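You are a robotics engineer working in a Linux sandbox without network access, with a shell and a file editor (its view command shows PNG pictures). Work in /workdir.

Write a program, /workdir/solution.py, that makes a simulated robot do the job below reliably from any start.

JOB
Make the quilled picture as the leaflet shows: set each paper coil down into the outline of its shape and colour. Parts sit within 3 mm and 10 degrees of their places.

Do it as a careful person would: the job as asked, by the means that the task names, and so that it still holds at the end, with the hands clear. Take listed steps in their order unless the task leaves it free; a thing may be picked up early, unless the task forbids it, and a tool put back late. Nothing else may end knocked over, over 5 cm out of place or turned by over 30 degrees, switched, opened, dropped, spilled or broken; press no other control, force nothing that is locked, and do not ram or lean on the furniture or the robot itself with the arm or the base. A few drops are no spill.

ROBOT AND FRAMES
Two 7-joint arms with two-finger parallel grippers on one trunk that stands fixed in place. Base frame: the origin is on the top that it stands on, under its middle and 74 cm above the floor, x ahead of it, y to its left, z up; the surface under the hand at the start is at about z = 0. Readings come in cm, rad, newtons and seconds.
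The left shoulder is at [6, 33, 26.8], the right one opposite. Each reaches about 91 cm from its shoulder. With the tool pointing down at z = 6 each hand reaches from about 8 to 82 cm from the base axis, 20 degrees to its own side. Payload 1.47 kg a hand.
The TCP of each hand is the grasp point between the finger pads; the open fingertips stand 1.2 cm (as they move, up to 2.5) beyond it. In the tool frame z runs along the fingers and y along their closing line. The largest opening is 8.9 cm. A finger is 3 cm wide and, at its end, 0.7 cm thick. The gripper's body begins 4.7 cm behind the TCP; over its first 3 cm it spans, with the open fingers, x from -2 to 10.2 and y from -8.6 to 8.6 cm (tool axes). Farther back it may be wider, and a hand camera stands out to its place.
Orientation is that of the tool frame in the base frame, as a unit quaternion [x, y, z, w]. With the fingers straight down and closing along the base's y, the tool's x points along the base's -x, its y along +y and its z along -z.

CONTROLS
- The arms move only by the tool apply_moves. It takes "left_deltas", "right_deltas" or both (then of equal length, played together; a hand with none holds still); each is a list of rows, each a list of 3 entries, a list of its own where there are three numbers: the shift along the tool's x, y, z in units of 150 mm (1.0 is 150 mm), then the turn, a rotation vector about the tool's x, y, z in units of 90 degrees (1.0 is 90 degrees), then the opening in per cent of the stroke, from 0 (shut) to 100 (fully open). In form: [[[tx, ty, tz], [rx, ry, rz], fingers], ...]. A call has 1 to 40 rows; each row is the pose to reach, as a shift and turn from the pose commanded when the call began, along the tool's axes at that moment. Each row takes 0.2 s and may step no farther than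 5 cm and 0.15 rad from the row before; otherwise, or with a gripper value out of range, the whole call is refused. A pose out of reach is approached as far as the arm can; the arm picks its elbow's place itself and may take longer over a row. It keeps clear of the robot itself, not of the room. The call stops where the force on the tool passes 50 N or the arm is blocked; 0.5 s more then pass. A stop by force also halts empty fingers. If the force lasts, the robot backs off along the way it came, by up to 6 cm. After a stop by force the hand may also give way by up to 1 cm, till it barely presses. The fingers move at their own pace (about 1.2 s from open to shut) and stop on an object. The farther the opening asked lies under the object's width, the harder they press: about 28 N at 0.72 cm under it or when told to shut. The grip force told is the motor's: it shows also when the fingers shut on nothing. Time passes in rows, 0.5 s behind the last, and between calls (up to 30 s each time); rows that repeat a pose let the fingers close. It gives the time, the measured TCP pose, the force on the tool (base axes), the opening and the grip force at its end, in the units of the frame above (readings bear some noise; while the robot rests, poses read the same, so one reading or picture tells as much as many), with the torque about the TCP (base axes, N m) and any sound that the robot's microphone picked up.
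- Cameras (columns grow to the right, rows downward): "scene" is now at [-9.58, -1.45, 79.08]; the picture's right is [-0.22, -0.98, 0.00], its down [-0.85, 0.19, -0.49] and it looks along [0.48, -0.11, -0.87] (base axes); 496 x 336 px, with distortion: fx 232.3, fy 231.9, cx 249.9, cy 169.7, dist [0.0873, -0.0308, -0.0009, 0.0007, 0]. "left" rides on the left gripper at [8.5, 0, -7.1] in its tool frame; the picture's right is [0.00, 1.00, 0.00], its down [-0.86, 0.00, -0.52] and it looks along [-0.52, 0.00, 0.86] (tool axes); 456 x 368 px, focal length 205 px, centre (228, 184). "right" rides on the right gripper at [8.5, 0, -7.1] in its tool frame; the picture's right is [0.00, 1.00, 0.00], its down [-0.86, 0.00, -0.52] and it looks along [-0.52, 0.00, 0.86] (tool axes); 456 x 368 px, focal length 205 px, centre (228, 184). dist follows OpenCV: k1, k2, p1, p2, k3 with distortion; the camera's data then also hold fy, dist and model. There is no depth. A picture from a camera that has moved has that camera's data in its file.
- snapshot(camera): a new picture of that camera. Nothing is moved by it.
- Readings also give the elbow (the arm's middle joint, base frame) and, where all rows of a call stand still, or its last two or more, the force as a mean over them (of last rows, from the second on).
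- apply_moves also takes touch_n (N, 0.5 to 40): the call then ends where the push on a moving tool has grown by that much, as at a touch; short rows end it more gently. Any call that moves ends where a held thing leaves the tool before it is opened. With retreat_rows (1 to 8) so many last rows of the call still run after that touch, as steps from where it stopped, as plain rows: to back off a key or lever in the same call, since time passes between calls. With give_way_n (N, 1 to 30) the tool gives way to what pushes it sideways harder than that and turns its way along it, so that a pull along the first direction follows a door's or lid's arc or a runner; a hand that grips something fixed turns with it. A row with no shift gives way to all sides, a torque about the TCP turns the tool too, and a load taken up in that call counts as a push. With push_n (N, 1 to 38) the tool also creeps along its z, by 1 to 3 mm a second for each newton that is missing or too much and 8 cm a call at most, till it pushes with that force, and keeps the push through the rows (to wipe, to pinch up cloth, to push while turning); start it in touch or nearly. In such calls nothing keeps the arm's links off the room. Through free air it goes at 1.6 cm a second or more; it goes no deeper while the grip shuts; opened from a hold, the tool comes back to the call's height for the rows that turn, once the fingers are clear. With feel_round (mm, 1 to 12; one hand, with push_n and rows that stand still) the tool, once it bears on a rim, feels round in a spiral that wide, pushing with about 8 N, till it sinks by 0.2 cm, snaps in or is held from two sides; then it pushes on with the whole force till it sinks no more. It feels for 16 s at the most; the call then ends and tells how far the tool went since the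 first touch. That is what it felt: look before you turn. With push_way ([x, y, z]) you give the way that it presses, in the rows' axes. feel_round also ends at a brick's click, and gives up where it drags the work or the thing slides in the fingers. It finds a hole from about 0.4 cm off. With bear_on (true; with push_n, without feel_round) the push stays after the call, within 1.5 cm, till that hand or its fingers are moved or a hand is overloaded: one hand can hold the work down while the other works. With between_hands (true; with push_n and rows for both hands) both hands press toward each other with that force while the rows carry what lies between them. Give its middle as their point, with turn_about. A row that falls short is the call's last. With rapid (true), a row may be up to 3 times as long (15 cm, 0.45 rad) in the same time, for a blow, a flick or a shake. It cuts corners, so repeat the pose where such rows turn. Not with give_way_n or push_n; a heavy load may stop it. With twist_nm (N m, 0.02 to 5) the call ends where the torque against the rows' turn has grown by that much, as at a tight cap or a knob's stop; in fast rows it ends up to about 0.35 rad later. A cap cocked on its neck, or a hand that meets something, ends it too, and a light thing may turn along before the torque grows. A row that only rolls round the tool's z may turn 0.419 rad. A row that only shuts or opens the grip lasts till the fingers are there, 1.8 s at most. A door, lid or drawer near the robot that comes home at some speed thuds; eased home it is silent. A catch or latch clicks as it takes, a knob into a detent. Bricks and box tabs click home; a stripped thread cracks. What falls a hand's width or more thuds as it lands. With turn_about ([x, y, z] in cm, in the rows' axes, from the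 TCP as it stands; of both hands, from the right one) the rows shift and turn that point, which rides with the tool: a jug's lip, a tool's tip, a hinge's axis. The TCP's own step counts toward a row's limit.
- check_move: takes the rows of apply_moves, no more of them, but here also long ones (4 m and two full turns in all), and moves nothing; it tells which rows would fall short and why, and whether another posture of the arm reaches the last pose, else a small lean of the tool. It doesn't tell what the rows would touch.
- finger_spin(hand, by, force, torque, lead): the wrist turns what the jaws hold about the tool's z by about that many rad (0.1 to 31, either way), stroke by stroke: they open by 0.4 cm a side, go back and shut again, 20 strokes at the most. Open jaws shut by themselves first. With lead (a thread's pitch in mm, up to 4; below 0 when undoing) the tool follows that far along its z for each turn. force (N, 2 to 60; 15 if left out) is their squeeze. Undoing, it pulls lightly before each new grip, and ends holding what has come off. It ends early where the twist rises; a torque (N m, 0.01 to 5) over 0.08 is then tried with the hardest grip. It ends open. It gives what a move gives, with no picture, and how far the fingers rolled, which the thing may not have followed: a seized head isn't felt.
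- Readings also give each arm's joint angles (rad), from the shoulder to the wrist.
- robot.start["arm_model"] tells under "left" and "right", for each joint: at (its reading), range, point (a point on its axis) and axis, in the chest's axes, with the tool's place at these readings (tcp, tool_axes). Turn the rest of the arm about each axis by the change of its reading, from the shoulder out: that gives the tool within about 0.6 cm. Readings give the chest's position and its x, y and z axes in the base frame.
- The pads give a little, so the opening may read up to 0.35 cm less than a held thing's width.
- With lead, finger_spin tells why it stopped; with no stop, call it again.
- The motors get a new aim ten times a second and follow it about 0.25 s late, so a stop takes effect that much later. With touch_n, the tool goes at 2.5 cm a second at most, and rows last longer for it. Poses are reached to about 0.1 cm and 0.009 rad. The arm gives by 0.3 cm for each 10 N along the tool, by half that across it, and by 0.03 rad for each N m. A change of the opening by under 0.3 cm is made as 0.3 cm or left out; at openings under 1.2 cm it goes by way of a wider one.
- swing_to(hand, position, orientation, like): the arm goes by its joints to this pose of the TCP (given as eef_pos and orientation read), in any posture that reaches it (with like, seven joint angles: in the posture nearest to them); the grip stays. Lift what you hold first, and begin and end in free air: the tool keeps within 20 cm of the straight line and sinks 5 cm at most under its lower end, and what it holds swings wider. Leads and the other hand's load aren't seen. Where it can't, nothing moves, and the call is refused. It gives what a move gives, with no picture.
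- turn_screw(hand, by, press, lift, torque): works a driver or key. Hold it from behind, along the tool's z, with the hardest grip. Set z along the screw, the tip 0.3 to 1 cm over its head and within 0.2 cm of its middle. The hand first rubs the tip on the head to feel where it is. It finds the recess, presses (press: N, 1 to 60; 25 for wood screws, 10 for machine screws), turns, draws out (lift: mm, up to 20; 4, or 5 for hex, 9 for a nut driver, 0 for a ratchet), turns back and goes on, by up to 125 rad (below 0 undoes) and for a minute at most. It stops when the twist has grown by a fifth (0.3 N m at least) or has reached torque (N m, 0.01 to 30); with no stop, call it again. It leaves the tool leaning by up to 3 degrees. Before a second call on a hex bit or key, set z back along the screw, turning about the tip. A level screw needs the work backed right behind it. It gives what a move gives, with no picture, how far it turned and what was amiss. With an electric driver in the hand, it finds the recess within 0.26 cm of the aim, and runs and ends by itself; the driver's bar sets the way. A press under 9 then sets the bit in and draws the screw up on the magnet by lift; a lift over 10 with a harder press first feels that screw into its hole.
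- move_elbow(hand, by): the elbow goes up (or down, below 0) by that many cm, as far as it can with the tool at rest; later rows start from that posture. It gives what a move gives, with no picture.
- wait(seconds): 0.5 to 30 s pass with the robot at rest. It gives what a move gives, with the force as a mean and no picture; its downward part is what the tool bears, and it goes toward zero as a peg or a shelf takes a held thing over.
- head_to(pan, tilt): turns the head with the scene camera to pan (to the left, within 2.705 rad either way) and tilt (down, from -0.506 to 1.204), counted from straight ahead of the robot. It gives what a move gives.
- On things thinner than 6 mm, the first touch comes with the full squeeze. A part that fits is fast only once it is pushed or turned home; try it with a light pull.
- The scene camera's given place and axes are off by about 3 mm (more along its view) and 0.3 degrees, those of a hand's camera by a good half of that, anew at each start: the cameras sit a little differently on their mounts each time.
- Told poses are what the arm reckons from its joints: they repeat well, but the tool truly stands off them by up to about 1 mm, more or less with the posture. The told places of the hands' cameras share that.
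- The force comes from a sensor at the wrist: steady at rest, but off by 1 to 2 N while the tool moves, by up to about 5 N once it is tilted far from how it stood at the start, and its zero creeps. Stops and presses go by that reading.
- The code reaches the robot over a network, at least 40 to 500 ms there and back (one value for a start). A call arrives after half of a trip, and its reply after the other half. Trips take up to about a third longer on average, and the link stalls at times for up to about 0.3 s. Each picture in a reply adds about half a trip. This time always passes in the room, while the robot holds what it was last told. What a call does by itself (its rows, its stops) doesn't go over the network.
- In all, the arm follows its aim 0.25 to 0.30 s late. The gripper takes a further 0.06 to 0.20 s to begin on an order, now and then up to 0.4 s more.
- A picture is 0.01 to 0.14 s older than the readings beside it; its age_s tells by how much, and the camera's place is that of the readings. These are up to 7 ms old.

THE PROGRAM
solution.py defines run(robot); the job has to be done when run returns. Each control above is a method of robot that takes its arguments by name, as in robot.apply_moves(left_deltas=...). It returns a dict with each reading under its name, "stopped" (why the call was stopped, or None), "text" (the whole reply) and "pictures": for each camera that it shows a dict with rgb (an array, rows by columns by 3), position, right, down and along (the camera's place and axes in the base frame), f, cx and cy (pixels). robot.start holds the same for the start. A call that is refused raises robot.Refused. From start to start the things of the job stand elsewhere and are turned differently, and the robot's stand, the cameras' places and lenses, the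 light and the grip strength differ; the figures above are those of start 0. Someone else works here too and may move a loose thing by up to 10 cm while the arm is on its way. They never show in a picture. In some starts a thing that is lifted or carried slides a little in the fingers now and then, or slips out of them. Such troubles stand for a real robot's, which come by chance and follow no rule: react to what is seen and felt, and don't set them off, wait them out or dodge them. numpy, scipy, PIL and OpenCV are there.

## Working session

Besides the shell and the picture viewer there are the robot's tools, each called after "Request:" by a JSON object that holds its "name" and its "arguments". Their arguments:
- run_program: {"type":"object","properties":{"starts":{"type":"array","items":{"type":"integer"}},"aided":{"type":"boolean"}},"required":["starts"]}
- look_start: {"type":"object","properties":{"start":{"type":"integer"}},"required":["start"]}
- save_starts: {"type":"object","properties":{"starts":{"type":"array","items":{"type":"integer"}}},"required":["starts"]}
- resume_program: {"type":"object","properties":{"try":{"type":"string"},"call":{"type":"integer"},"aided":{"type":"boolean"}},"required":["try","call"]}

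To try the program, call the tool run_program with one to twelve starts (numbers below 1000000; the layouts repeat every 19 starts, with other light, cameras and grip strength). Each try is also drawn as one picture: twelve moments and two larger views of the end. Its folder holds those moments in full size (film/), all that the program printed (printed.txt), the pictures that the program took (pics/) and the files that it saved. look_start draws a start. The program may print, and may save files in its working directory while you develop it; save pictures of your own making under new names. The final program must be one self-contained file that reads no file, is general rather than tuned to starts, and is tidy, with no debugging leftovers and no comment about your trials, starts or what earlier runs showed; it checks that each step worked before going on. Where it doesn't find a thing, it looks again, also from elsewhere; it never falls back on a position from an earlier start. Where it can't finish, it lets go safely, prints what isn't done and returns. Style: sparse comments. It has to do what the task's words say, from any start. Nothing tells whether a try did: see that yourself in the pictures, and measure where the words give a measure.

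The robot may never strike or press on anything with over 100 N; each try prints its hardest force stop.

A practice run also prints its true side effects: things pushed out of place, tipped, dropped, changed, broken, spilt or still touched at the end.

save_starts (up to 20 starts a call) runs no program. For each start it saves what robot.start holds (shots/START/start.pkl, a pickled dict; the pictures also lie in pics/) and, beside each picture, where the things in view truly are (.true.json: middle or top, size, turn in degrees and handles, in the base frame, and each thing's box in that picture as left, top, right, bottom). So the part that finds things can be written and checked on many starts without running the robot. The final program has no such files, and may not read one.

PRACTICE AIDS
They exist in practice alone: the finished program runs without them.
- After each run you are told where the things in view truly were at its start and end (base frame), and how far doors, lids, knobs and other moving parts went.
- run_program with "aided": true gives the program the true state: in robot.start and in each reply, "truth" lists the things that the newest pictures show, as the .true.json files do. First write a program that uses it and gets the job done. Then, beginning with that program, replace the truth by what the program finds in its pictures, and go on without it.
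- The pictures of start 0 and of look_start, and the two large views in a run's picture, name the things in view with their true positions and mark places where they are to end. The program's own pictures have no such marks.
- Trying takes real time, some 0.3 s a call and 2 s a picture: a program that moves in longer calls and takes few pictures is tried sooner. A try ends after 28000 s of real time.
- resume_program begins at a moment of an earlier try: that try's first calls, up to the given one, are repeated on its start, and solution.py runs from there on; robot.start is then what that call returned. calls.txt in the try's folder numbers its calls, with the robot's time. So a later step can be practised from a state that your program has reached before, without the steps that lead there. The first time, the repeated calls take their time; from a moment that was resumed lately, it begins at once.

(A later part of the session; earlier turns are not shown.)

Request:
{"name": "run_program", "arguments": {"starts": [3,4], "aided": true}}

```text
start 3: the program ran to its end; ended at 1396 s after 863 calls; force stops 0; side effects: none; picture: runs/008_start3/film.png
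truly, at the start (base frame, cm): framed quilling board middle [34.5, 6.0, 1.6], turned -90.0 degrees; brown round coil middle [37.9, 39.9, 1.3], turned -93.0 degrees; orange petal coil middle [31.1, -27.9, 1.3], turned 114.0 degrees; yellow petal coil middle [42.0, 24.8, 1.3], turned 141.0 degrees; orange petal coil middle [44.7, 32.7, 1.3], turned 107.0 degrees; yellow petal coil middle [31.1, 25.5, 1.3], turned -95.0 degrees; orange petal coil middle [37.9, -20.7, 1.3], turned 90.0 degrees; yellow petal coil middle [37.9, -27.9, 1.3], turned -81.0 degrees; orange petal coil middle [47.2, -11.4, 1.3], turned 38.0 degrees; yellow petal coil middle [32.7, -13.7, 1.3], turned -79.0 degrees; green leaf coil middle [35.9, 26.8, 1.3], turned 98.0 degrees; green leaf coil middle [24.3, 32.7, 1.3], turned -71.0 degrees; purple oval coil middle [44.7, -20.7, 1.3], turned 68.0 degrees; blue wing coil middle [22.0, -17.0, 1.3], turned -23.0 degrees; blue wing coil middle [37.9, -13.5, 1.3], turned 109.0 degrees; pink wing coil middle [37.9, 32.7, 1.3], turned -104.0 degrees
truly, at the end (base frame, cm): framed quilling board middle [34.5, 6.0, 1.6], turned -90.0 degrees; brown round coil middle [36.6, 10.8, 2.9], turned 174.0 degrees; orange petal coil middle [32.8, 9.3, 2.9], turned -157.0 degrees; yellow petal coil middle [38.0, 14.5, 2.9], turned 67.0 degrees; orange petal coil middle [40.3, 12.3, 2.9], turned 22.0 degrees; yellow petal coil middle [32.9, 12.4, 2.9], turned 158.0 degrees; orange petal coil middle [35.0, 14.4, 2.9], turned 112.0 degrees; yellow petal coil middle [40.2, 9.3, 2.9], turned -22.0 degrees; orange petal coil middle [47.2, -11.4, 1.3], turned 38.0 degrees; yellow petal coil middle [35.0, 7.2, 2.9], turned -112.0 degrees; green leaf coil middle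 [27.9, 13.7, 2.9], turned 75.0 degrees; green leaf coil middle [28.0, 7.7, 2.9], turned 105.0 degrees; purple oval coil middle [38.6, -0.6, 2.9], turned 166.0 degrees; blue wing coil middle [39.2, -3.6, 2.9], turned -80.0 degrees; blue wing coil middle [40.7, 1.7, 2.9], turned 48.0 degrees; pink wing coil middle [36.3, -2.3, 2.9], turned -143.0 degrees

slid? [ 0.11  0.03 -0.    0.  ] 0.5366150140762329
[761 1231s] set_down right [ 38.43 -12.5    7.79]
[766 1237s] grip True right blue at [ 38.45 -12.57   1.3 ] sc 0.93 cost 0.0 lean 0 turn 12 w 2.10/2.08 F 17.9 exact True d [-0.14 -0.02  0.51 -0.    0.03  0.02]
slid? [ 0.02 -0.01 -0.02  0.  ] 0.3909252882003784
insert [ 0.28  0.75 -0.48] [-0.4  0.7  0.7]
seated blue [-0.02 -0.01 -0.05 -0.05] 0.5830026865005493 0.45614035087719296
[780 1258s] grip True left pink at [37.86 32.26  1.3 ] sc 0.99 cost 0.6 lean 0 turn 79 w 1.60/1.61 F 18.4 exact True d [ 0.08  0.14 -0.42  0.    0.03 -0.01]
slid? [-0.02  0.01 -0.01  0.01] 0.4394878149032593
insert [-0.01  0.62 -0.47] [0.1 1.  3.7]
seated pink [ 0.01  0.06 -0.01  0.06] 0.6206562519073486 0.7361111111111112
[792 1278s] grip True left red at [31.14 32.69  1.3 ] sc 0.94 cost 0.0 lean 0 turn 61 w 1.68/1.69 F 16.4 exact True d [ 0.07  0.07 -0.28 -0.    0.   -0.05]
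slid? [ 0.04 -0.06] 0.13917545974254608
[800 1294s] set_down left [ 30.89 -12.48   7.77]
[806 1306s] grip True right red at [ 30.82 -12.34   1.3 ] sc 0.91 cost 0.0 lean 0 turn -100 w 1.68/1.69 F 16.6 exact True d [-0.01  0.13 -0.28  0.01  0.01  0.  ]
slid? [-0.01 -0.01] 0.7394170165061951
insert [ 0.09 -0.64  0.85] [-0.2  0.8  0.6]
seated red [0.12 0.05] 0.7467294335365295 0.6545454545454545
[820 1327s] grip True right red at [24.21 25.62  1.3 ] sc 0.92 cost 0.0 lean 0 turn -43 w 1.68/1.69 F 15.6 exact True d [-0.28 -0.09 -0.32 -0.01  0.02 -0.07]
slid? [ 0.   -0.02] 0.5998668074607849
insert [ 0.02 -0.07  0.85] [-0.1  0.5  0.3]
seated red [0.06 0.01] 0.8287526965141296 0.8863636363636364
[828 1338s] could_travel True 
[833 1346s] grip True right red at [ 15.75 -18.72   0.8 ] sc 0.96 cost 0.6 lean 12 turn 4 w 1.68/1.69 F 16.9 exact False d [ 0.12  0.24 -0.42  0.11 -0.05  0.  ]
[838 1357s] set_down right [ 25.5  -14.41   7.82]
[843 1364s] grip True right red at [ 24.89 -15.51   1.3 ] sc 0.91 cost 0.0 lean 0 turn 17 w 1.68/1.69 F 16.9 exact True d [-0.26 -0.32 -0.17  0.01 -0.    0.02]
slid? [-0.04  0.07] 0.40311530232429504
[850 1376s] set_down right [ 30.94 -12.55   7.82]
[855 1382s] grip True right red at [ 30.91 -12.53   1.3 ] sc 0.89 cost 0.0 lean 0 turn -24 w 1.68/1.69 F 18.9 exact True d [ 1.03  0.14  0.27 -0.    0.01  0.05]
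slid? [ 0.   -0.01] 0.8404833078384399
insert [0.19 0.05 0.54] [-0.2  0.9  0.4]
seated red [-0.01  0.01] 0.7973911166191101 0.8484848484848485
calls {'apply_moves': 554, 'start': 1, 'snapshot': 276, 'check_move': 2, 'move_elbow': 31}

start 4: the program ran to its end; ended at 1053 s after 615 calls; force stops 1, the hardest at 72 N; side effects: pressed on wallx- with the arm or base; picture: runs/008_start4/film.png
truly, at the start (base frame, cm): framed quilling board middle [29.9, 5.7, 1.6], turned -91.0 degrees; brown round coil middle [33.9, 39.5, 1.3], turned -94.0 degrees; orange petal coil middle [25.9, -28.2, 1.3], turned 113.0 degrees; yellow petal coil middle [38.8, 24.3, 1.3], turned -116.0 degrees; orange petal coil middle [40.6, 32.2, 1.3], turned 106.0 degrees; yellow petal coil middle [28.0, 26.7, 1.3], turned 43.0 degrees; orange petal coil middle [32.9, -21.1, 1.3], turned 89.0 degrees; yellow petal coil middle [32.7, -28.3, 1.3], turned -82.0 degrees; orange petal coil middle [26.7, -15.5, 1.3], turned 125.0 degrees; yellow petal coil middle [43.8, 6.3, 1.3], turned 101.0 degrees; green leaf coil middle [43.8, 13.8, 1.3], turned 102.0 degrees; green leaf coil middle [20.2, 32.5, 1.3], turned -72.0 degrees; purple oval coil middle [39.7, -21.2, 1.3], turned 67.0 degrees; blue wing coil middle [18.0, -26.3, 1.3], turned 66.0 degrees; blue wing coil middle [33.4, -15.6, 1.3], turned -62.0 degrees; pink wing coil middle [33.8, 32.3, 1.3], turned -105.0 degrees
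truly, at the end (base frame, cm): framed quilling board middle [29.9, 5.7, 1.6], turned -91.0 degrees; brown round coil middle [32.1, 10.4, 2.9], turned 154.0 degrees; orange petal coil middle [33.5, 6.7, 2.9], turned -68.0 degrees; yellow petal coil middle [30.4, 6.7, 2.9], turned -114.0 degrees; orange petal coil middle [35.8, 11.9, 2.9], turned 22.0 degrees; yellow petal coil middle [33.7, 14.1, 2.9], turned 67.0 degrees; orange petal coil middle [28.3, 8.9, 2.9], turned -159.0 degrees; yellow petal coil middle [35.7, 8.9, 2.9], turned -24.0 degrees; orange petal coil middle [30.6, 14.1, 2.9], turned 112.0 degrees; yellow petal coil middle [28.3, 12.0, 2.9], turned 157.0 degrees; green leaf coil middle [23.5, 13.4, 2.9], turned 73.0 degrees; green leaf coil middle [23.4, 7.5, 2.9], turned -76.0 degrees; purple oval coil middle [33.8, -1.0, 2.9], turned 164.0 degrees; blue wing coil middle [18.0, -26.3, 1.3], turned 66.0 degrees; blue wing coil middle [33.4, -13.9, 1.3], turned -45.0 degrees; pink wing coil middle [33.8, 32.3, 1.3], turned -105.0 degrees
t_grip_for'
[600 1035s] travel SHORT right [19.97 25.14  7.8 ] [20.85 22.98  7.83] 'time: 1035.3\nleft_eef_pos: [30.71, 51.16, 20.08]\nleft_orientation: [0.705, 0.709, 0.001, -0.003]\nleft_ft_force: [-0.8, -0.2, 0.0]\nleft_moment: [0.04, -0.12, 0.03]\nleft_gripper_width: 2.32\nleft_grip_fo'
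[602 1037s] travel SHORT right [19.97 25.14  7.8 ] [20.85 22.99  7.83] 'time: 1037.2\nleft_eef_pos: [30.71, 51.16, 20.08]\nleft_orientation: [0.705, 0.709, 0.001, -0.003]\nleft_ft_force: [-0.8, -0.2, -0.1]\nleft_moment: [0.05, -0.11, 0.03]\nleft_gripper_width: 2.32\nleft_grip_f'
[604 1039s] travel SHORT right [19.97 25.14  7.8 ] [20.85 22.99  7.83] 'time: 1039.1\nleft_eef_pos: [30.71, 51.16, 20.08]\nleft_orientation: [0.705, 0.709, 0.001, -0.003]\nleft_ft_force: [-0.7, -0.2, 0.0]\nleft_moment: [0.04, -0.1, 0.03]\nleft_gripper_width: 2.32\nleft_grip_for'
[606 1041s] travel SHORT right [19.97 25.14  7.8 ] [20.85 22.99  7.83] 'time: 1041.0\nleft_eef_pos: [30.71, 51.16, 20.08]\nleft_orientation: [0.705, 0.709, 0.001, -0.003]\nleft_ft_force: [-0.8, -0.2, 0.0]\nleft_moment: [0.05, -0.11, 0.02]\nleft_gripper_width: 2.32\nleft_grip_fo'
[608 1043s] travel SHORT right [19.97 25.14  7.8 ] [20.85 22.99  7.83] 'time: 1043.0\nleft_eef_pos: [30.71, 51.16, 20.08]\nleft_orientation: [0.705, 0.709, 0.001, -0.003]\nleft_ft_force: [-0.7, -0.2, 0.0]\nleft_moment: [0.04, -0.1, 0.03]\nleft_gripper_width: 2.32\nleft_grip_for'
[610 1045s] travel SHORT right [19.97 25.14  7.8 ] [20.85 22.99  7.83] 'time: 1045.0\nleft_eef_pos: [30.71, 51.16, 20.08]\nleft_orientation: [0.705, 0.709, 0.001, -0.003]\nleft_ft_force: [-0.8, -0.1, 0.0]\nleft_moment: [0.03, -0.11, 0.03]\nleft_gripper_width: 2.32\nleft_grip_fo'
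[612 1047s] travel SHORT right [19.97 25.14  7.8 ] [20.85 22.99  7.83] 'time: 1046.9\nleft_eef_pos: [30.71, 51.16, 20.08]\nleft_orientation: [0.705, 0.709, 0.001, -0.003]\nleft_ft_force: [-0.8, -0.3, 0.0]\nleft_moment: [0.07, -0.11, 0.02]\nleft_gripper_width: 2.32\nleft_grip_fo'
   STOP 614 apply_moves stopped in row 12 (right hand): the arm was blocked (forearm on something outside); the commanded pose is now the measured one
[614 1051s] travel SHORT right [ 29.39 -28.82  20.  ] [ 26.95 -14.04  16.45] 'time: 1051.3\nleft_eef_pos: [30.71, 51.17, 20.08]\nleft_orientation: [0.705, 0.709, 0.001, -0.003]\nleft_ft_force: [-0.7, -0.1, 0.0]\nleft_moment: [0.02, -0.1, 0.03]\nleft_gripper_width: 2.32\nleft_grip_for'
calls {'apply_moves': 386, 'move_elbow': 31, 'snapshot': 196, 'check_move': 2, 'start': 1}
```

```bash
cd /workdir && ls && wc -l src/* && cat src/a_kit.py src/b_vision.py
```

```text
ba.pkl
ba.py
base.py
build.py
cal0.pkl
dev.py
dev_tail.py
devlog.py
exp1.py
explore1.py
explore2.py
explore3.py
explore4.py
explore5.py
geo.py
kin.py
lib.py
pics
runs
scene19.pkl
shots
solution.py
src
start0
t1.py
t10.py
t11.py
t12.py
t13.py
t14.py
t15.py
t16.py
t2.py
t3.py
t4.py
t5.py
t6.py
t7.py
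t8.py
t9.py
v
  168 src/a_kit.py
  358 src/b_vision.py
  108 src/c_spot.py
  111 src/d_table.py
  183 src/e_hand.py
  161 src/f_plan.py
  278 src/g_job.py
 1367 total
"""Makes the quilled picture: each coil is picked up, lined up by the hand camera and set into its outline.

Lengths are in cm and angles in rad. Poses are 4 x 4 matrices in the base frame unless named otherwise.
"""
import copy
import math
from collections import namedtuple
from functools import lru_cache

import cv2
import numpy as np
from scipy.spatial.transform import Rotation

# ---------------------------------------------------------------- the kit

Kind = namedtuple('Kind', 'form length width tint')
KINDS = {
    'brown': Kind('round', 2.28, 2.28, (0.457, 0.31, 0.233)),
    'orange': Kind('petal', 4.2, 2.0, (0.59, 0.289, 0.121)),
    'yellow': Kind('petal', 4.2, 2.0, (0.493, 0.40, 0.107)),
    'green': Kind('leaf', 4.2, 1.8, (0.26, 0.497, 0.243)),
    'purple': Kind('oval', 3.36, 1.28, (0.31, 0.215, 0.475)),
    'blue': Kind('wing', 3.35, 2.1, (0.16, 0.275, 0.565)),
    'pink': Kind('wing', 2.55, 1.6, (0.453, 0.224, 0.323)),
    'red': Kind('round', 1.68, 1.68, (0.625, 0.18, 0.195)),
}
LEAFLET_STEPS = (('brown',), ('orange',), ('yellow',), ('green',), ('purple',), ('pink', 'blue'), ('red',))

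# Outlines in the board's frame: colour, centre of the widest part, and direction away from the point (degrees).
OUTLINES = [('brown', -4.825, 1.95, 0.0)] + [
    (('orange', 'yellow')[k % 2], -4.825 + 5.05 * math.cos(math.radians(22.5 + 45 * k)),
     1.95 + 5.05 * math.sin(math.radians(22.5 + 45 * k)), 22.5 + 45 * k) for k in range(8)] + [
    ('green', -7.71, -6.65, -15.0), ('green', -1.71, -6.65, 15.0), ('purple', 6.576, 3.962, 75.0),
    ('blue', 3.866, 6.47, 137.2), ('blue', 10.177, 4.796, 12.9), ('pink', 3.59, 2.692, -157.2),
    ('pink', 8.536, 1.374, -52.8), ('red', 3.99, -4.04, 0.0), ('red', 7.29, -3.235, 0.0), ('red', 9.99, -5.435, 0.0)]

COIL_HEIGHT = 1.6
BOARD_SIZE, FRAME_WIDTH = (26.8, 20.8), 1.4
CANVAS_Z, RIM_Z = 2.1, 2.7
RIM_OFFSET, RIM_HALF = 0.165, 0.115
TRAY_SIZE, TRAY_RIM_WIDTH = (29.8, 79.0), 0.7
MAT_Z, TRAY_RIM_Z = 0.5, 1.5
GREY, CANVAS, RIM, FRAME, WOOD = ((0.333, 0.333, 0.333), (0.344, 0.338, 0.318), (0.43, 0.355, 0.215),
                                  (0.44, 0.313, 0.247), (0.395, 0.343, 0.262))


# ---------------------------------------------------------------- geometry

def wrap(angle):
    return (angle + math.pi) % (2 * math.pi) - math.pi


def unit(v):
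    v = np.asarray(v, float)
    return v / (np.linalg.norm(v, axis=-1, keepdims=True) + 1e-9)


def rigid(shift=(0, 0, 0), turn=(0, 0, 0)):
    T = np.eye(4)
    T[:3, :3] = cv2.Rodrigues(np.array(turn, float))[0]
    T[:3, 3] = shift
    return T


def flat(x, y, z, yaw):
    return rigid((x, y, z), (0, 0, yaw))


def inverse(T):
    return np.linalg.inv(T)


def carry(T, points):
    return np.asarray(points, float) @ T[:3, :3].T + T[:3, 3]


def twist(T):
    return np.r_[T[:3, 3], Rotation.from_matrix(T[:3, :3]).as_rotvec()]


def heading(T):
    return math.atan2(T[1, 0], T[0, 0])


def lean(T):
    return math.acos(min(1.0, abs(T[2, 2])))


def apart(A, B):
    return float(np.linalg.norm(A[:2, 3] - B[:2, 3]))


def at_height(points, z):
    return np.c_[points[:, :2], np.full(len(points), z)]


def box(x0, x1, y0, y1, z0, z1):
    return np.array([(x, y, z) for z in (z0, z1) for x, y in ((x0, y0), (x1, y0), (x1, y1), (x0, y1))], float)


@lru_cache(maxsize=None)
def contour(colour, grow=0.0, count=0):
    """Points and normals round a coil's shape, about the centre of its widest part: corners, or evenly spaced."""
    form, length, width, _ = KINDS[colour]
    t = np.linspace(0, 1, 401)
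    if form == 'leaf':
        x = length * (t - 0.5)
        radius = (length ** 2 + width ** 2) / (4 * width)
        side = np.c_[x, np.sqrt(radius ** 2 - x ** 2) - radius + width / 2]
    elif form in ('petal', 'wing'):
        r, reach = width / 2, length - width / 2
        tangent = np.array([-r / reach, math.sqrt(1 - (r / reach) ** 2)])
        bulge = 0.28 * t * (1 - t) * (form == 'petal')
        side = np.vstack([r * np.c_[np.cos(np.pi * t), np.sin(np.pi * t)],
                          np.outer(1 - t, [-reach, 0]) + np.outer(r * t + bulge, tangent)])
    else:
        side = np.c_[length / 2 * np.cos(np.pi * t), width / 2 * np.sin(np.pi * t)]
    shape = np.vstack([side, side * [1, -1]])
    a = np.linspace(0, 2 * np.pi, 720 if count else 72, endpoint=False)
    normals = np.c_[np.cos(a), np.sin(a)]
    points = shape[(normals @ shape.T).argmax(1)] + grow * normals
    if count:
        ring = np.c_[points, normals][np.r_[:len(a), 0]]
        arc = np.r_[0, np.cumsum(np.linalg.norm(np.diff(ring[:, :2], axis=0), axis=1) + 1e-9)]
        ring = np.stack([np.interp((np.arange(count) + 0.5) * arc[-1] / count, arc, c) for c in ring.T], 1)
        points, normals = ring[:, :2], unit(ring[:, 2:])
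    return at_height(points, 0), at_height(normals, 0)


@lru_cache(maxsize=None)
def prism(colour):
    ring = contour(colour)[0]
    return np.vstack([at_height(ring, -COIL_HEIGHT / 2), at_height(ring, COIL_HEIGHT / 2)])


def seat(index):
    """Pose of a coil that sits in its outline, in the board's frame."""
    _, x, y, degrees = OUTLINES[index]
    return flat(x, y, CANVAS_Z + COIL_HEIGHT / 2, math.radians(degrees))


@lru_cache(maxsize=None)
def rim_lines():
    """Points along the middle of every rim's top, with their normals, in the board's frame."""
    points, normals = [], []
    for index, (colour, *_) in enumerate(OUTLINES):
        ring, out = contour(colour, RIM_OFFSET, int(8 + 8 * KINDS[colour].length))
        points.append(at_height(carry(seat(index), ring), RIM_Z))
        normals.append(out @ seat(index)[:3, :3].T)
    return np.vstack(points), np.vstack(normals)


CAMERA_MOUNT = rigid((8.51, 0, -7.035), (-0.4262, -0.4262, 1.5285))


def fingertip(opening):
    """How far the fingertips stand beyond the TCP."""
    return 2.48 - 1.28 * (max(opening - 1, 0) / 7.87) ** 2.8


def finger_boxes(opening):
    """The pads, the thicker roots and the links of both fingers, in the tool frame."""
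    tip, half = fingertip(opening), opening / 2
    sizes = ((1.5, 0.0, 0.7, 0.0, 3.8), (1.5, 0.4, 1.3, 1.5, 4.0), (1.8, 0.0, 2.6, 3.2, 6.0), (1.8, 0.0, 6.0, 5.0, 8.0))
    return [box(-x, x, side * (half + y0), side * (half + y1), tip - z0, tip - z1)
            for x, y0, y1, z0, z1 in sizes for side in (1, -1)]


# ---------------------------------------------------------------- pictures

def camera_pose(picture):
    axes = np.array([picture['right'], picture['down'], picture['along']], float).T
    T = rigid(picture['position'])
    T[:3, :3] = Rotation.from_matrix(axes).as_matrix()
    return T


class View:
    """A pinhole picture in units of the mat's colour, with the camera's pose and, on a hand, the tool's."""

    def __init__(self, picture, white, correction=np.eye(4), opening=None):
        rgb = np.asarray(picture['rgb'])
        self.f = float(picture['f'])
        self.centre = np.array([picture['cx'] - 0.5, picture['cy'] - 0.5])
        if picture.get('dist') is not None:
            lens = np.array([[self.f, 0, self.centre[0]], [0, picture.get('fy', self.f), self.centre[1]], [0, 0, 1]])
            ideal = lens.copy()
            ideal[1, 1] = self.f
            rgb = cv2.undistort(rgb, lens, np.array(picture['dist'], float), None, ideal)
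        self.raw = rgb.astype(np.float32)
        self.image = self.raw / np.float32(white)
        self.told = camera_pose(picture)
        self.camera = self.told @ correction
        self.tool = None
        self.fits = {}
        self.hand = np.zeros(rgb.shape[:2], np.uint8)
        if opening is not None:
            self.tool = self.told @ inverse(CAMERA_MOUNT)
            self.hand[330:] = 1
            self.paint(self.hand, [carry(self.tool, b) for b in finger_boxes(opening)])

    def from_tool(self):
        """The same picture with everything counted in the tool's frame."""
        view = copy.copy(self)
        view.camera, view.tool = inverse(self.tool) @ self.camera, np.eye(4)
        return view

    def project(self, points, camera=None):
        camera = self.camera if camera is None else camera
        q = (points - camera[:3, 3]) @ camera[:3, :3]
        return self.centre + self.f * q[..., :2] / np.maximum(q[..., 2:], 0.5)

    def ground(self, pixels, z):
        rays = np.c_[(np.reshape(pixels, (-1, 2)) - self.centre) / self.f, np.ones(np.size(pixels) // 2)]
        rays = rays @ self.camera[:3, :3].T
        return self.camera[:3, 3] + rays * ((z - self.camera[2, 3]) / np.minimum(rays[:, 2:], -0.02))

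    def sample(self, pixels, image=None):
        image = self.image if image is None else image
        grid = pixels.reshape(-1, pixels.shape[-2], 2).astype(np.float32)
        values = cv2.remap(image, grid, None, cv2.INTER_LINEAR, borderMode=cv2.BORDER_REPLICATE)
        return values.reshape(pixels.shape[:-1] + image.shape[2:])

    def paint(self, mask, solids, origin=(0, 0)):
        for solid in solids:
            pixels = np.clip(self.project(solid) - origin, -2000, 2000)
            cv2.fillConvexPoly(mask, cv2.convexHull(np.round(pixels * 16).astype(np.int32)), 1, shift=4)
        return mask

    def cover(self, solids=(), margin=2):
        """Mask of what the hand and the given solids hide."""
        mask = self.paint(self.hand.copy(), solids)
        return cv2.dilate(mask, np.ones((2 * margin + 1,) * 2, np.uint8))

    def clear(self, pixels, mask, border=4):
        rows, cols = mask.shape
        u, v = np.round(np.clip(pixels, -1, 1e4)).astype(int).T
        inside = (u >= border) & (u < cols - border) & (v >= border) & (v < rows - border)
        return inside & (mask[v.clip(0, rows - 1), u.clip(0, cols - 1)] == 0)

    def top_view(self, frame, half, cell, z):
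        """The plane z seen from above; columns run along the frame's x and rows along its y."""
        xs, ys = (np.arange(-round(h / cell), round(h / cell) + 1) * cell for h in half)
        grid = np.stack(np.broadcast_arrays(xs[None], ys[:, None], z), -1)
        pixels = self.project(carry(frame, grid))
        seen = self.clear(pixels.reshape(-1, 2), self.hand, 1).reshape(grid.shape[:2])
        return self.sample(pixels), seen

    def evidence(self, colour):
        """For each pixel, from -1 to 1, whether it has this coil colour rather than another colour of the scene."""
        if not self.fits:
            smooth = cv2.GaussianBlur(self.image, (0, 0), 0.6)
            tints = {name: kind.tint for name, kind in KINDS.items()} | dict(enumerate((GREY, CANVAS, WOOD, RIM)))
            self.fits.update({name: likeness(smooth, tint, 0.05, 0.012) for name, tint in tints.items()})
        own, rival = self.fits[colour], np.max([fit for name, fit in self.fits.items() if name != colour], 0)
        return (own - rival) / (own + rival + 0.02)


def likeness(colours, tint, spread, noise=0.025):
    """Near 1 where a colour is the tint in any light; very dark colours fit every tint."""
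    along = colours @ unit(tint).astype(np.float32)
    off = np.maximum((colours ** 2).sum(-1) - along ** 2, 0)
    return np.exp(-0.5 * off / (spread * np.abs(along) + noise) ** 2)


def robust_fit(residuals, sigmas, start=None, steps=4):
    """Least squares over pixel residuals with outliers weighted down and the parameters tied to zero by sigmas."""
    sigmas = np.asarray(sigmas, float)
    x = np.zeros(len(sigmas)) if start is None else start.copy()
    for step in range(steps):
        r = residuals(x)
        J = np.stack([(residuals(x + 1e-4 * e) - r) / 1e-4 for e in np.eye(len(x))], 1)
        scale = max(0.45, 1.5 * np.median(np.abs(r)))
        w = 1 / (1 + (r / scale) ** 2) / max(1.0, scale)
        x -= np.linalg.solve(J.T @ (J * w[:, None]) + np.diag(sigmas ** -2), J.T @ (w * r) + x / sigmas ** 2)
    return x


def peak(scores, offsets):
    rows = np.arange(len(scores))
    k = scores.argmax(1).clip(1, len(offsets) - 2)
    before, best, after = scores[rows, k - 1], scores[rows, k], scores[rows, k + 1]
    fraction = np.clip(0.5 * (before - after) / np.minimum(before - 2 * best + after, -1e-9), -1, 1)
    return offsets[k] + fraction * (offsets[1] - offsets[0]), best


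# ---------------------------------------------------------------- board and tray

def opponent(image):
    total = image.sum(-1) + 0.1
    return np.stack([(image[..., 0] - image[..., 1]) / total, (image[..., 1] - image[..., 2]) / total,
                     0.15 * np.log(total)], -1).astype(np.float32)


@lru_cache(maxsize=None)
def board_pattern(cell):
    half = np.array(BOARD_SIZE) / 2
    size = int(round(np.hypot(*half) / 0.05))
    image = np.zeros((2 * size + 1, 2 * size + 1, 3), np.float32)

    def fill(points, tint, level):
        cv2.fillConvexPoly(image, np.round(points[:, :2] / 0.05 + size).astype(np.int32), [c * level for c in tint])
    for inset, tint, level in ((0, FRAME, 1.1), (FRAME_WIDTH, CANVAS, 3.4)):
        x, y = half - inset
        fill(box(-x, x, -y, y, 0, 0)[:4], tint, level)
    for index, (colour, *_) in enumerate(OUTLINES):
        fill(carry(seat(index), contour(colour, 0.3)[0]), RIM, 2.0)
        fill(carry(seat(index), contour(colour)[0]), KINDS[colour].tint, 1.7)
    return cv2.GaussianBlur(image, (0, 0), 0.7 * cell / 0.05), size


def search_board(view, around, reach, cell, yaws):
    """The board's pose that best matches its whole pattern, and the match from 0 to 1."""
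    pattern, size = board_pattern(cell)
    nx, ny = (int(s / 2 / cell) for s in BOARD_SIZE)
    grid = np.stack(np.meshgrid(np.arange(-nx, nx + 1), np.arange(-ny, ny + 1)), -1) * cell / 0.05 + size
    template = opponent(cv2.remap(pattern, grid.astype(np.float32), None, cv2.INTER_LINEAR))
    best = (None, -1.0)
    for yaw in yaws:
        frame = flat(around[0], around[1], 0, yaw)
        top, seen = view.top_view(frame, (nx * cell + reach, ny * cell + reach), cell, RIM_Z - 0.2)
        if not seen.any():
            continue
        top = opponent(top)
        top[~seen] = top[seen].mean(0)
        scores = cv2.matchTemplate(top, template, cv2.TM_CCOEFF_NORMED)
        _, score, _, place = cv2.minMaxLoc(scores)
        if score > best[1]:
            x, y = (np.array(place) - (np.array(scores.shape[::-1]) - 1) / 2) * cell
            best = (frame @ rigid((x, y, 0)), score)
    return best


def canvas_white(view, board):
    """The picture's value of a neutral grey, judged from the bare canvas."""
    spots = [(x, y, CANVAS_Z) for x in np.arange(1.8, 11, 0.5) for y in (-0.6, -1.1, -1.6)]
    spots += [(x, y, CANVAS_Z) for x in (1.4, 1.9) for y in np.arange(-8, 8, 0.5)]
    pixels = view.project(carry(board, spots))
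    pixels = pixels[view.clear(pixels, view.hand)]
    if len(pixels) < 10:
        return None
    values = view.sample(pixels, view.raw)
    lit = values[(values.sum(1) >= np.percentile(values.sum(1), 30)) & (values.max(1) < 250)]
    return np.median(lit if len(lit) > 5 else values, 0) / (3.5 * np.array(CANVAS))


def rim_matches(view, board, mask, reach):
    """Where the rims' tops show near their expected places: model points, pixels, normals and the count looked for."""
    points, normals = rim_lines()
    world, out = carry(board, points), normals @ board[:3, :3].T
    pixels = view.project(world)
    along = unit(view.project(world + 0.01 * np.cross((0, 0, 1), out)) - pixels)
    across = np.c_[along[:, 1], -along[:, 0]]
    half = np.abs(((view.project(world + RIM_HALF * out) - pixels) * across).sum(1))
    keep = view.clear(pixels, mask, 8) & (half > 0.95)
    points, pixels, across, half = points[keep], pixels[keep], across[keep], half[keep, None]
    if not len(points):
        return points, pixels, across, 0
    offsets = np.arange(-reach, reach + 0.01, 0.25)

    def colours(shift):
        return view.sample(pixels[:, None] + across[:, None] * (offsets + shift)[..., None])
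    middle, left, right = colours(0 * half), colours(-half - 0.8), colours(half + 0.8)
    steps = np.linalg.norm(colours(0.8 - half) - left, axis=-1) * np.linalg.norm(colours(half - 0.8) - right, axis=-1)
    brighter = middle.sum(-1) > np.minimum(left.sum(-1), right.sum(-1))
    shift, score = peak(np.sqrt(steps) * likeness(middle, RIM, 0.06) * brighter, offsets)
    found = score > 0.04
    return points[found], (pixels + across * shift[:, None])[found], across[found], len(points)


def misfit(view, T, match, camera=None):
    points, pixels, normals = match[:3]
    return ((view.project(carry(T, points), camera) - pixels) * normals).sum(1)


def fit_board(view, guess, solids=(), reaches=(5, 2.5, 1.5)):
    """Refines the board's pose in one picture; also gives the share of the visible rims that agree with it."""
    mask = view.cover(solids, 3)
    x = np.zeros(6)
    for reach in reaches:
        match = rim_matches(view, guess @ rigid(x[:3], x[3:]), mask, reach)
        if len(match[0]) < 30:
            return guess, 0.0
        x = robust_fit(lambda x: misfit(view, guess @ rigid(x[:3], x[3:]), match),
                       (1, 1, 0.08, 0.004, 0.004, 0.1), x)
    board = guess @ rigid(x[:3], x[3:])
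    return board, (np.abs(misfit(view, board, match)) < 0.6).sum() / match[3]


def level(board):
    return flat(board[0, 3], board[1, 3], 0, heading(board))


def fit_mount(views, boards, solids):
    """The error of a hand camera's told pose, from pictures of the board taken at several turns of the wrist."""
    matches = [rim_matches(v, b, v.cover(solids, 3), 1.5) for v, b in zip(views, boards)]
    start = level(boards[0])

    def residuals(x):
        board, correction = start @ flat(x[6], x[7], 0, x[8]), rigid(x[:3], x[3:6])
        return np.concatenate([misfit(v, board, m, v.told @ correction) for v, m in zip(views, matches)])
    x = robust_fit(residuals, (0.2, 0.2, 0.2, 0.002, 0.001, 0.001, 2, 2, 0.1), steps=10)
    return rigid(x[:3], x[3:6]), start @ flat(x[6], x[7], 0, x[8])


def greyness(image):
    return likeness(image, GREY, 0.05) - likeness(image, WOOD, 0.07)


def search_tray(view, board):
    cell, reach = 0.3, 14.0
    nx, ny = (int(s / 2 / cell) for s in TRAY_SIZE)
    template = np.full((2 * ny + 17, 2 * nx + 17), -1, np.float32)
    template[8:-8, 8:-8] = 0
    template[9:-9, 9:-9] = 1
    template[17:-17, 17:-17] = 0
    best = (None, -np.inf)
    for yaw in np.radians(np.arange(-20, 20.1, 1)):
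        frame = flat(board[0, 3], board[1, 3], 0, yaw)
        top, seen = view.top_view(frame, ((nx + 8) * cell + reach, (ny + 8) * cell + reach), cell, 1.0)
        scores = cv2.matchTemplate((greyness(top) * seen).astype(np.float32), template, cv2.TM_CCORR)
        _, score, _, place = cv2.minMaxLoc(scores)
        if score > best[1]:
            x, y = (np.array(place) - (np.array(scores.shape[::-1]) - 1) / 2) * cell
            best = (frame @ rigid((x, y, 0)), score)
    return best[0]


def fit_tray(views, guess):
    """Refines the tray's pose on the line where the grey mat meets its wooden rim."""
    hx, hy = np.array(TRAY_SIZE) / 2
    sides = [((s * hx, y, 0), (s, 0, 0)) for s in (1, -1) for y in np.arange(1 - hy, hy, 1.0)]
    sides += [((x, s * hy, 0), (0, s, 0)) for s in (1, -1) for x in np.arange(1 - hx, hx, 1.0)]
    points, normals = np.array(sides).transpose(1, 0, 2)
    offsets = np.arange(-1.6, 1.61, 0.05)
    rows = []
    for view in views:
        eye = carry(inverse(guess), view.camera[:3, 3])
        line = points.copy()
        line[:, 2] = np.where(((eye - points) * normals).sum(1) > 0, TRAY_RIM_Z, MAT_Z)
        pixels = view.project(carry(guess, line[:, None] + normals[:, None] * offsets[:, None]))
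        keep = view.clear(pixels[:, 0], view.hand) & view.clear(pixels[:, -1], view.hand)
        keep &= np.linalg.norm(pixels[:, 0] - pixels[:, -1], axis=1) > 12
        if keep.any():
            grey = greyness(view.sample(pixels[keep]))
            step = np.r_[np.ones(8), 0, -np.ones(8)][None] / 8
            shift, score = peak(cv2.filter2D(grey, -1, step)[:, 8:-8], offsets[8:-8])
            rows.append(np.c_[(line[keep] + normals[keep] * shift[:, None]), line[keep], normals[keep]][score > 0.7])
    rows = np.vstack(rows) if rows else np.zeros((0, 9))
    if len(rows) < 20:
        return guess
    x = robust_fit(lambda x: 5 * ((carry(flat(x[0], x[1], 0, x[2]), rows[:, 3:6]) - rows[:, :3]) * rows[:, 6:]).sum(1),
                   (0.5, 0.5, 0.01), steps=8)
    return guess @ flat(x[0], x[1], 0, x[2])


# ---------------------------------------------------------------- coils

def silhouette(view, colour, T):
    """Model points along the edge of a coil's image, with their pixels and outward normals."""
    corners = prism(colour)
    pixels = view.project(carry(T, corners))
    ring = cv2.convexHull(pixels.astype(np.float32), returnPoints=False)[:, 0]
    ring = np.r_[ring, ring[0]]
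    sides = np.diff(pixels[ring], axis=0)
    arc = np.r_[0, np.cumsum(np.linalg.norm(sides, axis=1))]
    count = int(np.clip(arc[-1] / 1.5, 16, 160))
    stations = (np.arange(count) + 0.5) * arc[-1] / count
    points = np.stack([np.interp(stations, arc, c) for c in corners[ring].T], 1)
    sides = unit(sides[np.searchsorted(arc, stations).clip(1, len(sides)) - 1])
    return points, view.project(carry(T, points)), np.c_[sides[:, 1], -sides[:, 0]]


def edge_matches(view, colour, T, mask, reach):
    """Where the coil's edge shows near its expected place: model points, pixels, normals and the count looked for."""
    points, pixels, normals = silhouette(view, colour, T)
    keep = view.clear(pixels, mask)
    points, pixels, normals = points[keep], pixels[keep], normals[keep]
    if not len(points):
        return points, pixels, normals, 0
    offsets = np.arange(-reach - 2.5, reach + 2.51, 0.5)
    profile = view.sample(pixels[:, None] + normals[:, None] * offsets[:, None])
    n = len(offsets) - 10
    inner = sum(profile[:, k:k + n] for k in (1, 2, 3)) / 3
    outer = sum(profile[:, k:k + n] for k in (7, 8, 9)) / 3
    tint = KINDS[colour].tint
    contrast = np.linalg.norm(inner - outer, axis=-1) / (np.linalg.norm(inner + outer, axis=-1) + 0.15)
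    score = np.sqrt(contrast) * likeness(inner, tint, 0.09) * (1 - 0.85 * likeness(outer, tint, 0.06))
    shift, best = peak(score, offsets[5:-5])
    window = np.arange(-2.5, 2.51, 0.5)
    for _ in range(2):
        profile = view.sample(pixels[:, None] + normals[:, None] * (shift[:, None] + window)[..., None])
        inner, outer = profile[:, :3].mean(1), profile[:, -3:].mean(1)
        share = ((profile - outer[:, None]) * (inner - outer)[:, None]).sum(-1)
        share /= ((inner - outer) ** 2).sum(-1)[:, None] + 1e-6
        shift = shift + np.clip(share[:, 2:-2].clip(0, 1).sum(1) * 0.5 - 1.75, -0.7, 0.7)
    found = best > 0.12
    return points[found], (pixels + normals * shift[:, None])[found], normals[found], len(points)


LEVEL = (1, 1, 0.01, 1e-4, 1e-4, 0.5)
FREE = (1, 1, 1, 0.5, 0.5, 0.5)


def nudged(T, x):
    """A pose shifted by x[:3] and turned about its own origin by x[3:6], both along the outer axes."""
    return rigid(T[:3, 3] + x[:3], x[3:6]) @ rigid(-T[:3, 3]) @ T


def fit_coil(views, colour, guess, sigmas, solids=(), reaches=(5, 3, 1.5, 1.5)):
    """Refines a coil's pose on its edge in the pictures; also gives the share of the visible edge that agrees."""
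    masks = [view.cover(solids) for view in views]
    sigmas, x = np.r_[sigmas, 0.08], np.zeros(7)
    if KINDS[colour].form == 'round' and lean(guess) < 0.1:
        sigmas[5] = 1e-4

    def residuals(x):
        return np.concatenate([misfit(v, nudged(guess, x), m) + x[6] for v, m in zip(views, matches)])
    for reach in reaches:
        matches = [edge_matches(v, colour, nudged(guess, x), m, reach) for v, m in zip(views, masks)]
        if sum(len(m[0]) for m in matches) < 10:
            return guess, 0.0
        x = robust_fit(residuals, sigmas, x, 3)
    return nudged(guess, x), (np.abs(residuals(x)) < 0.8).sum() / sum(m[3] for m in matches)
```

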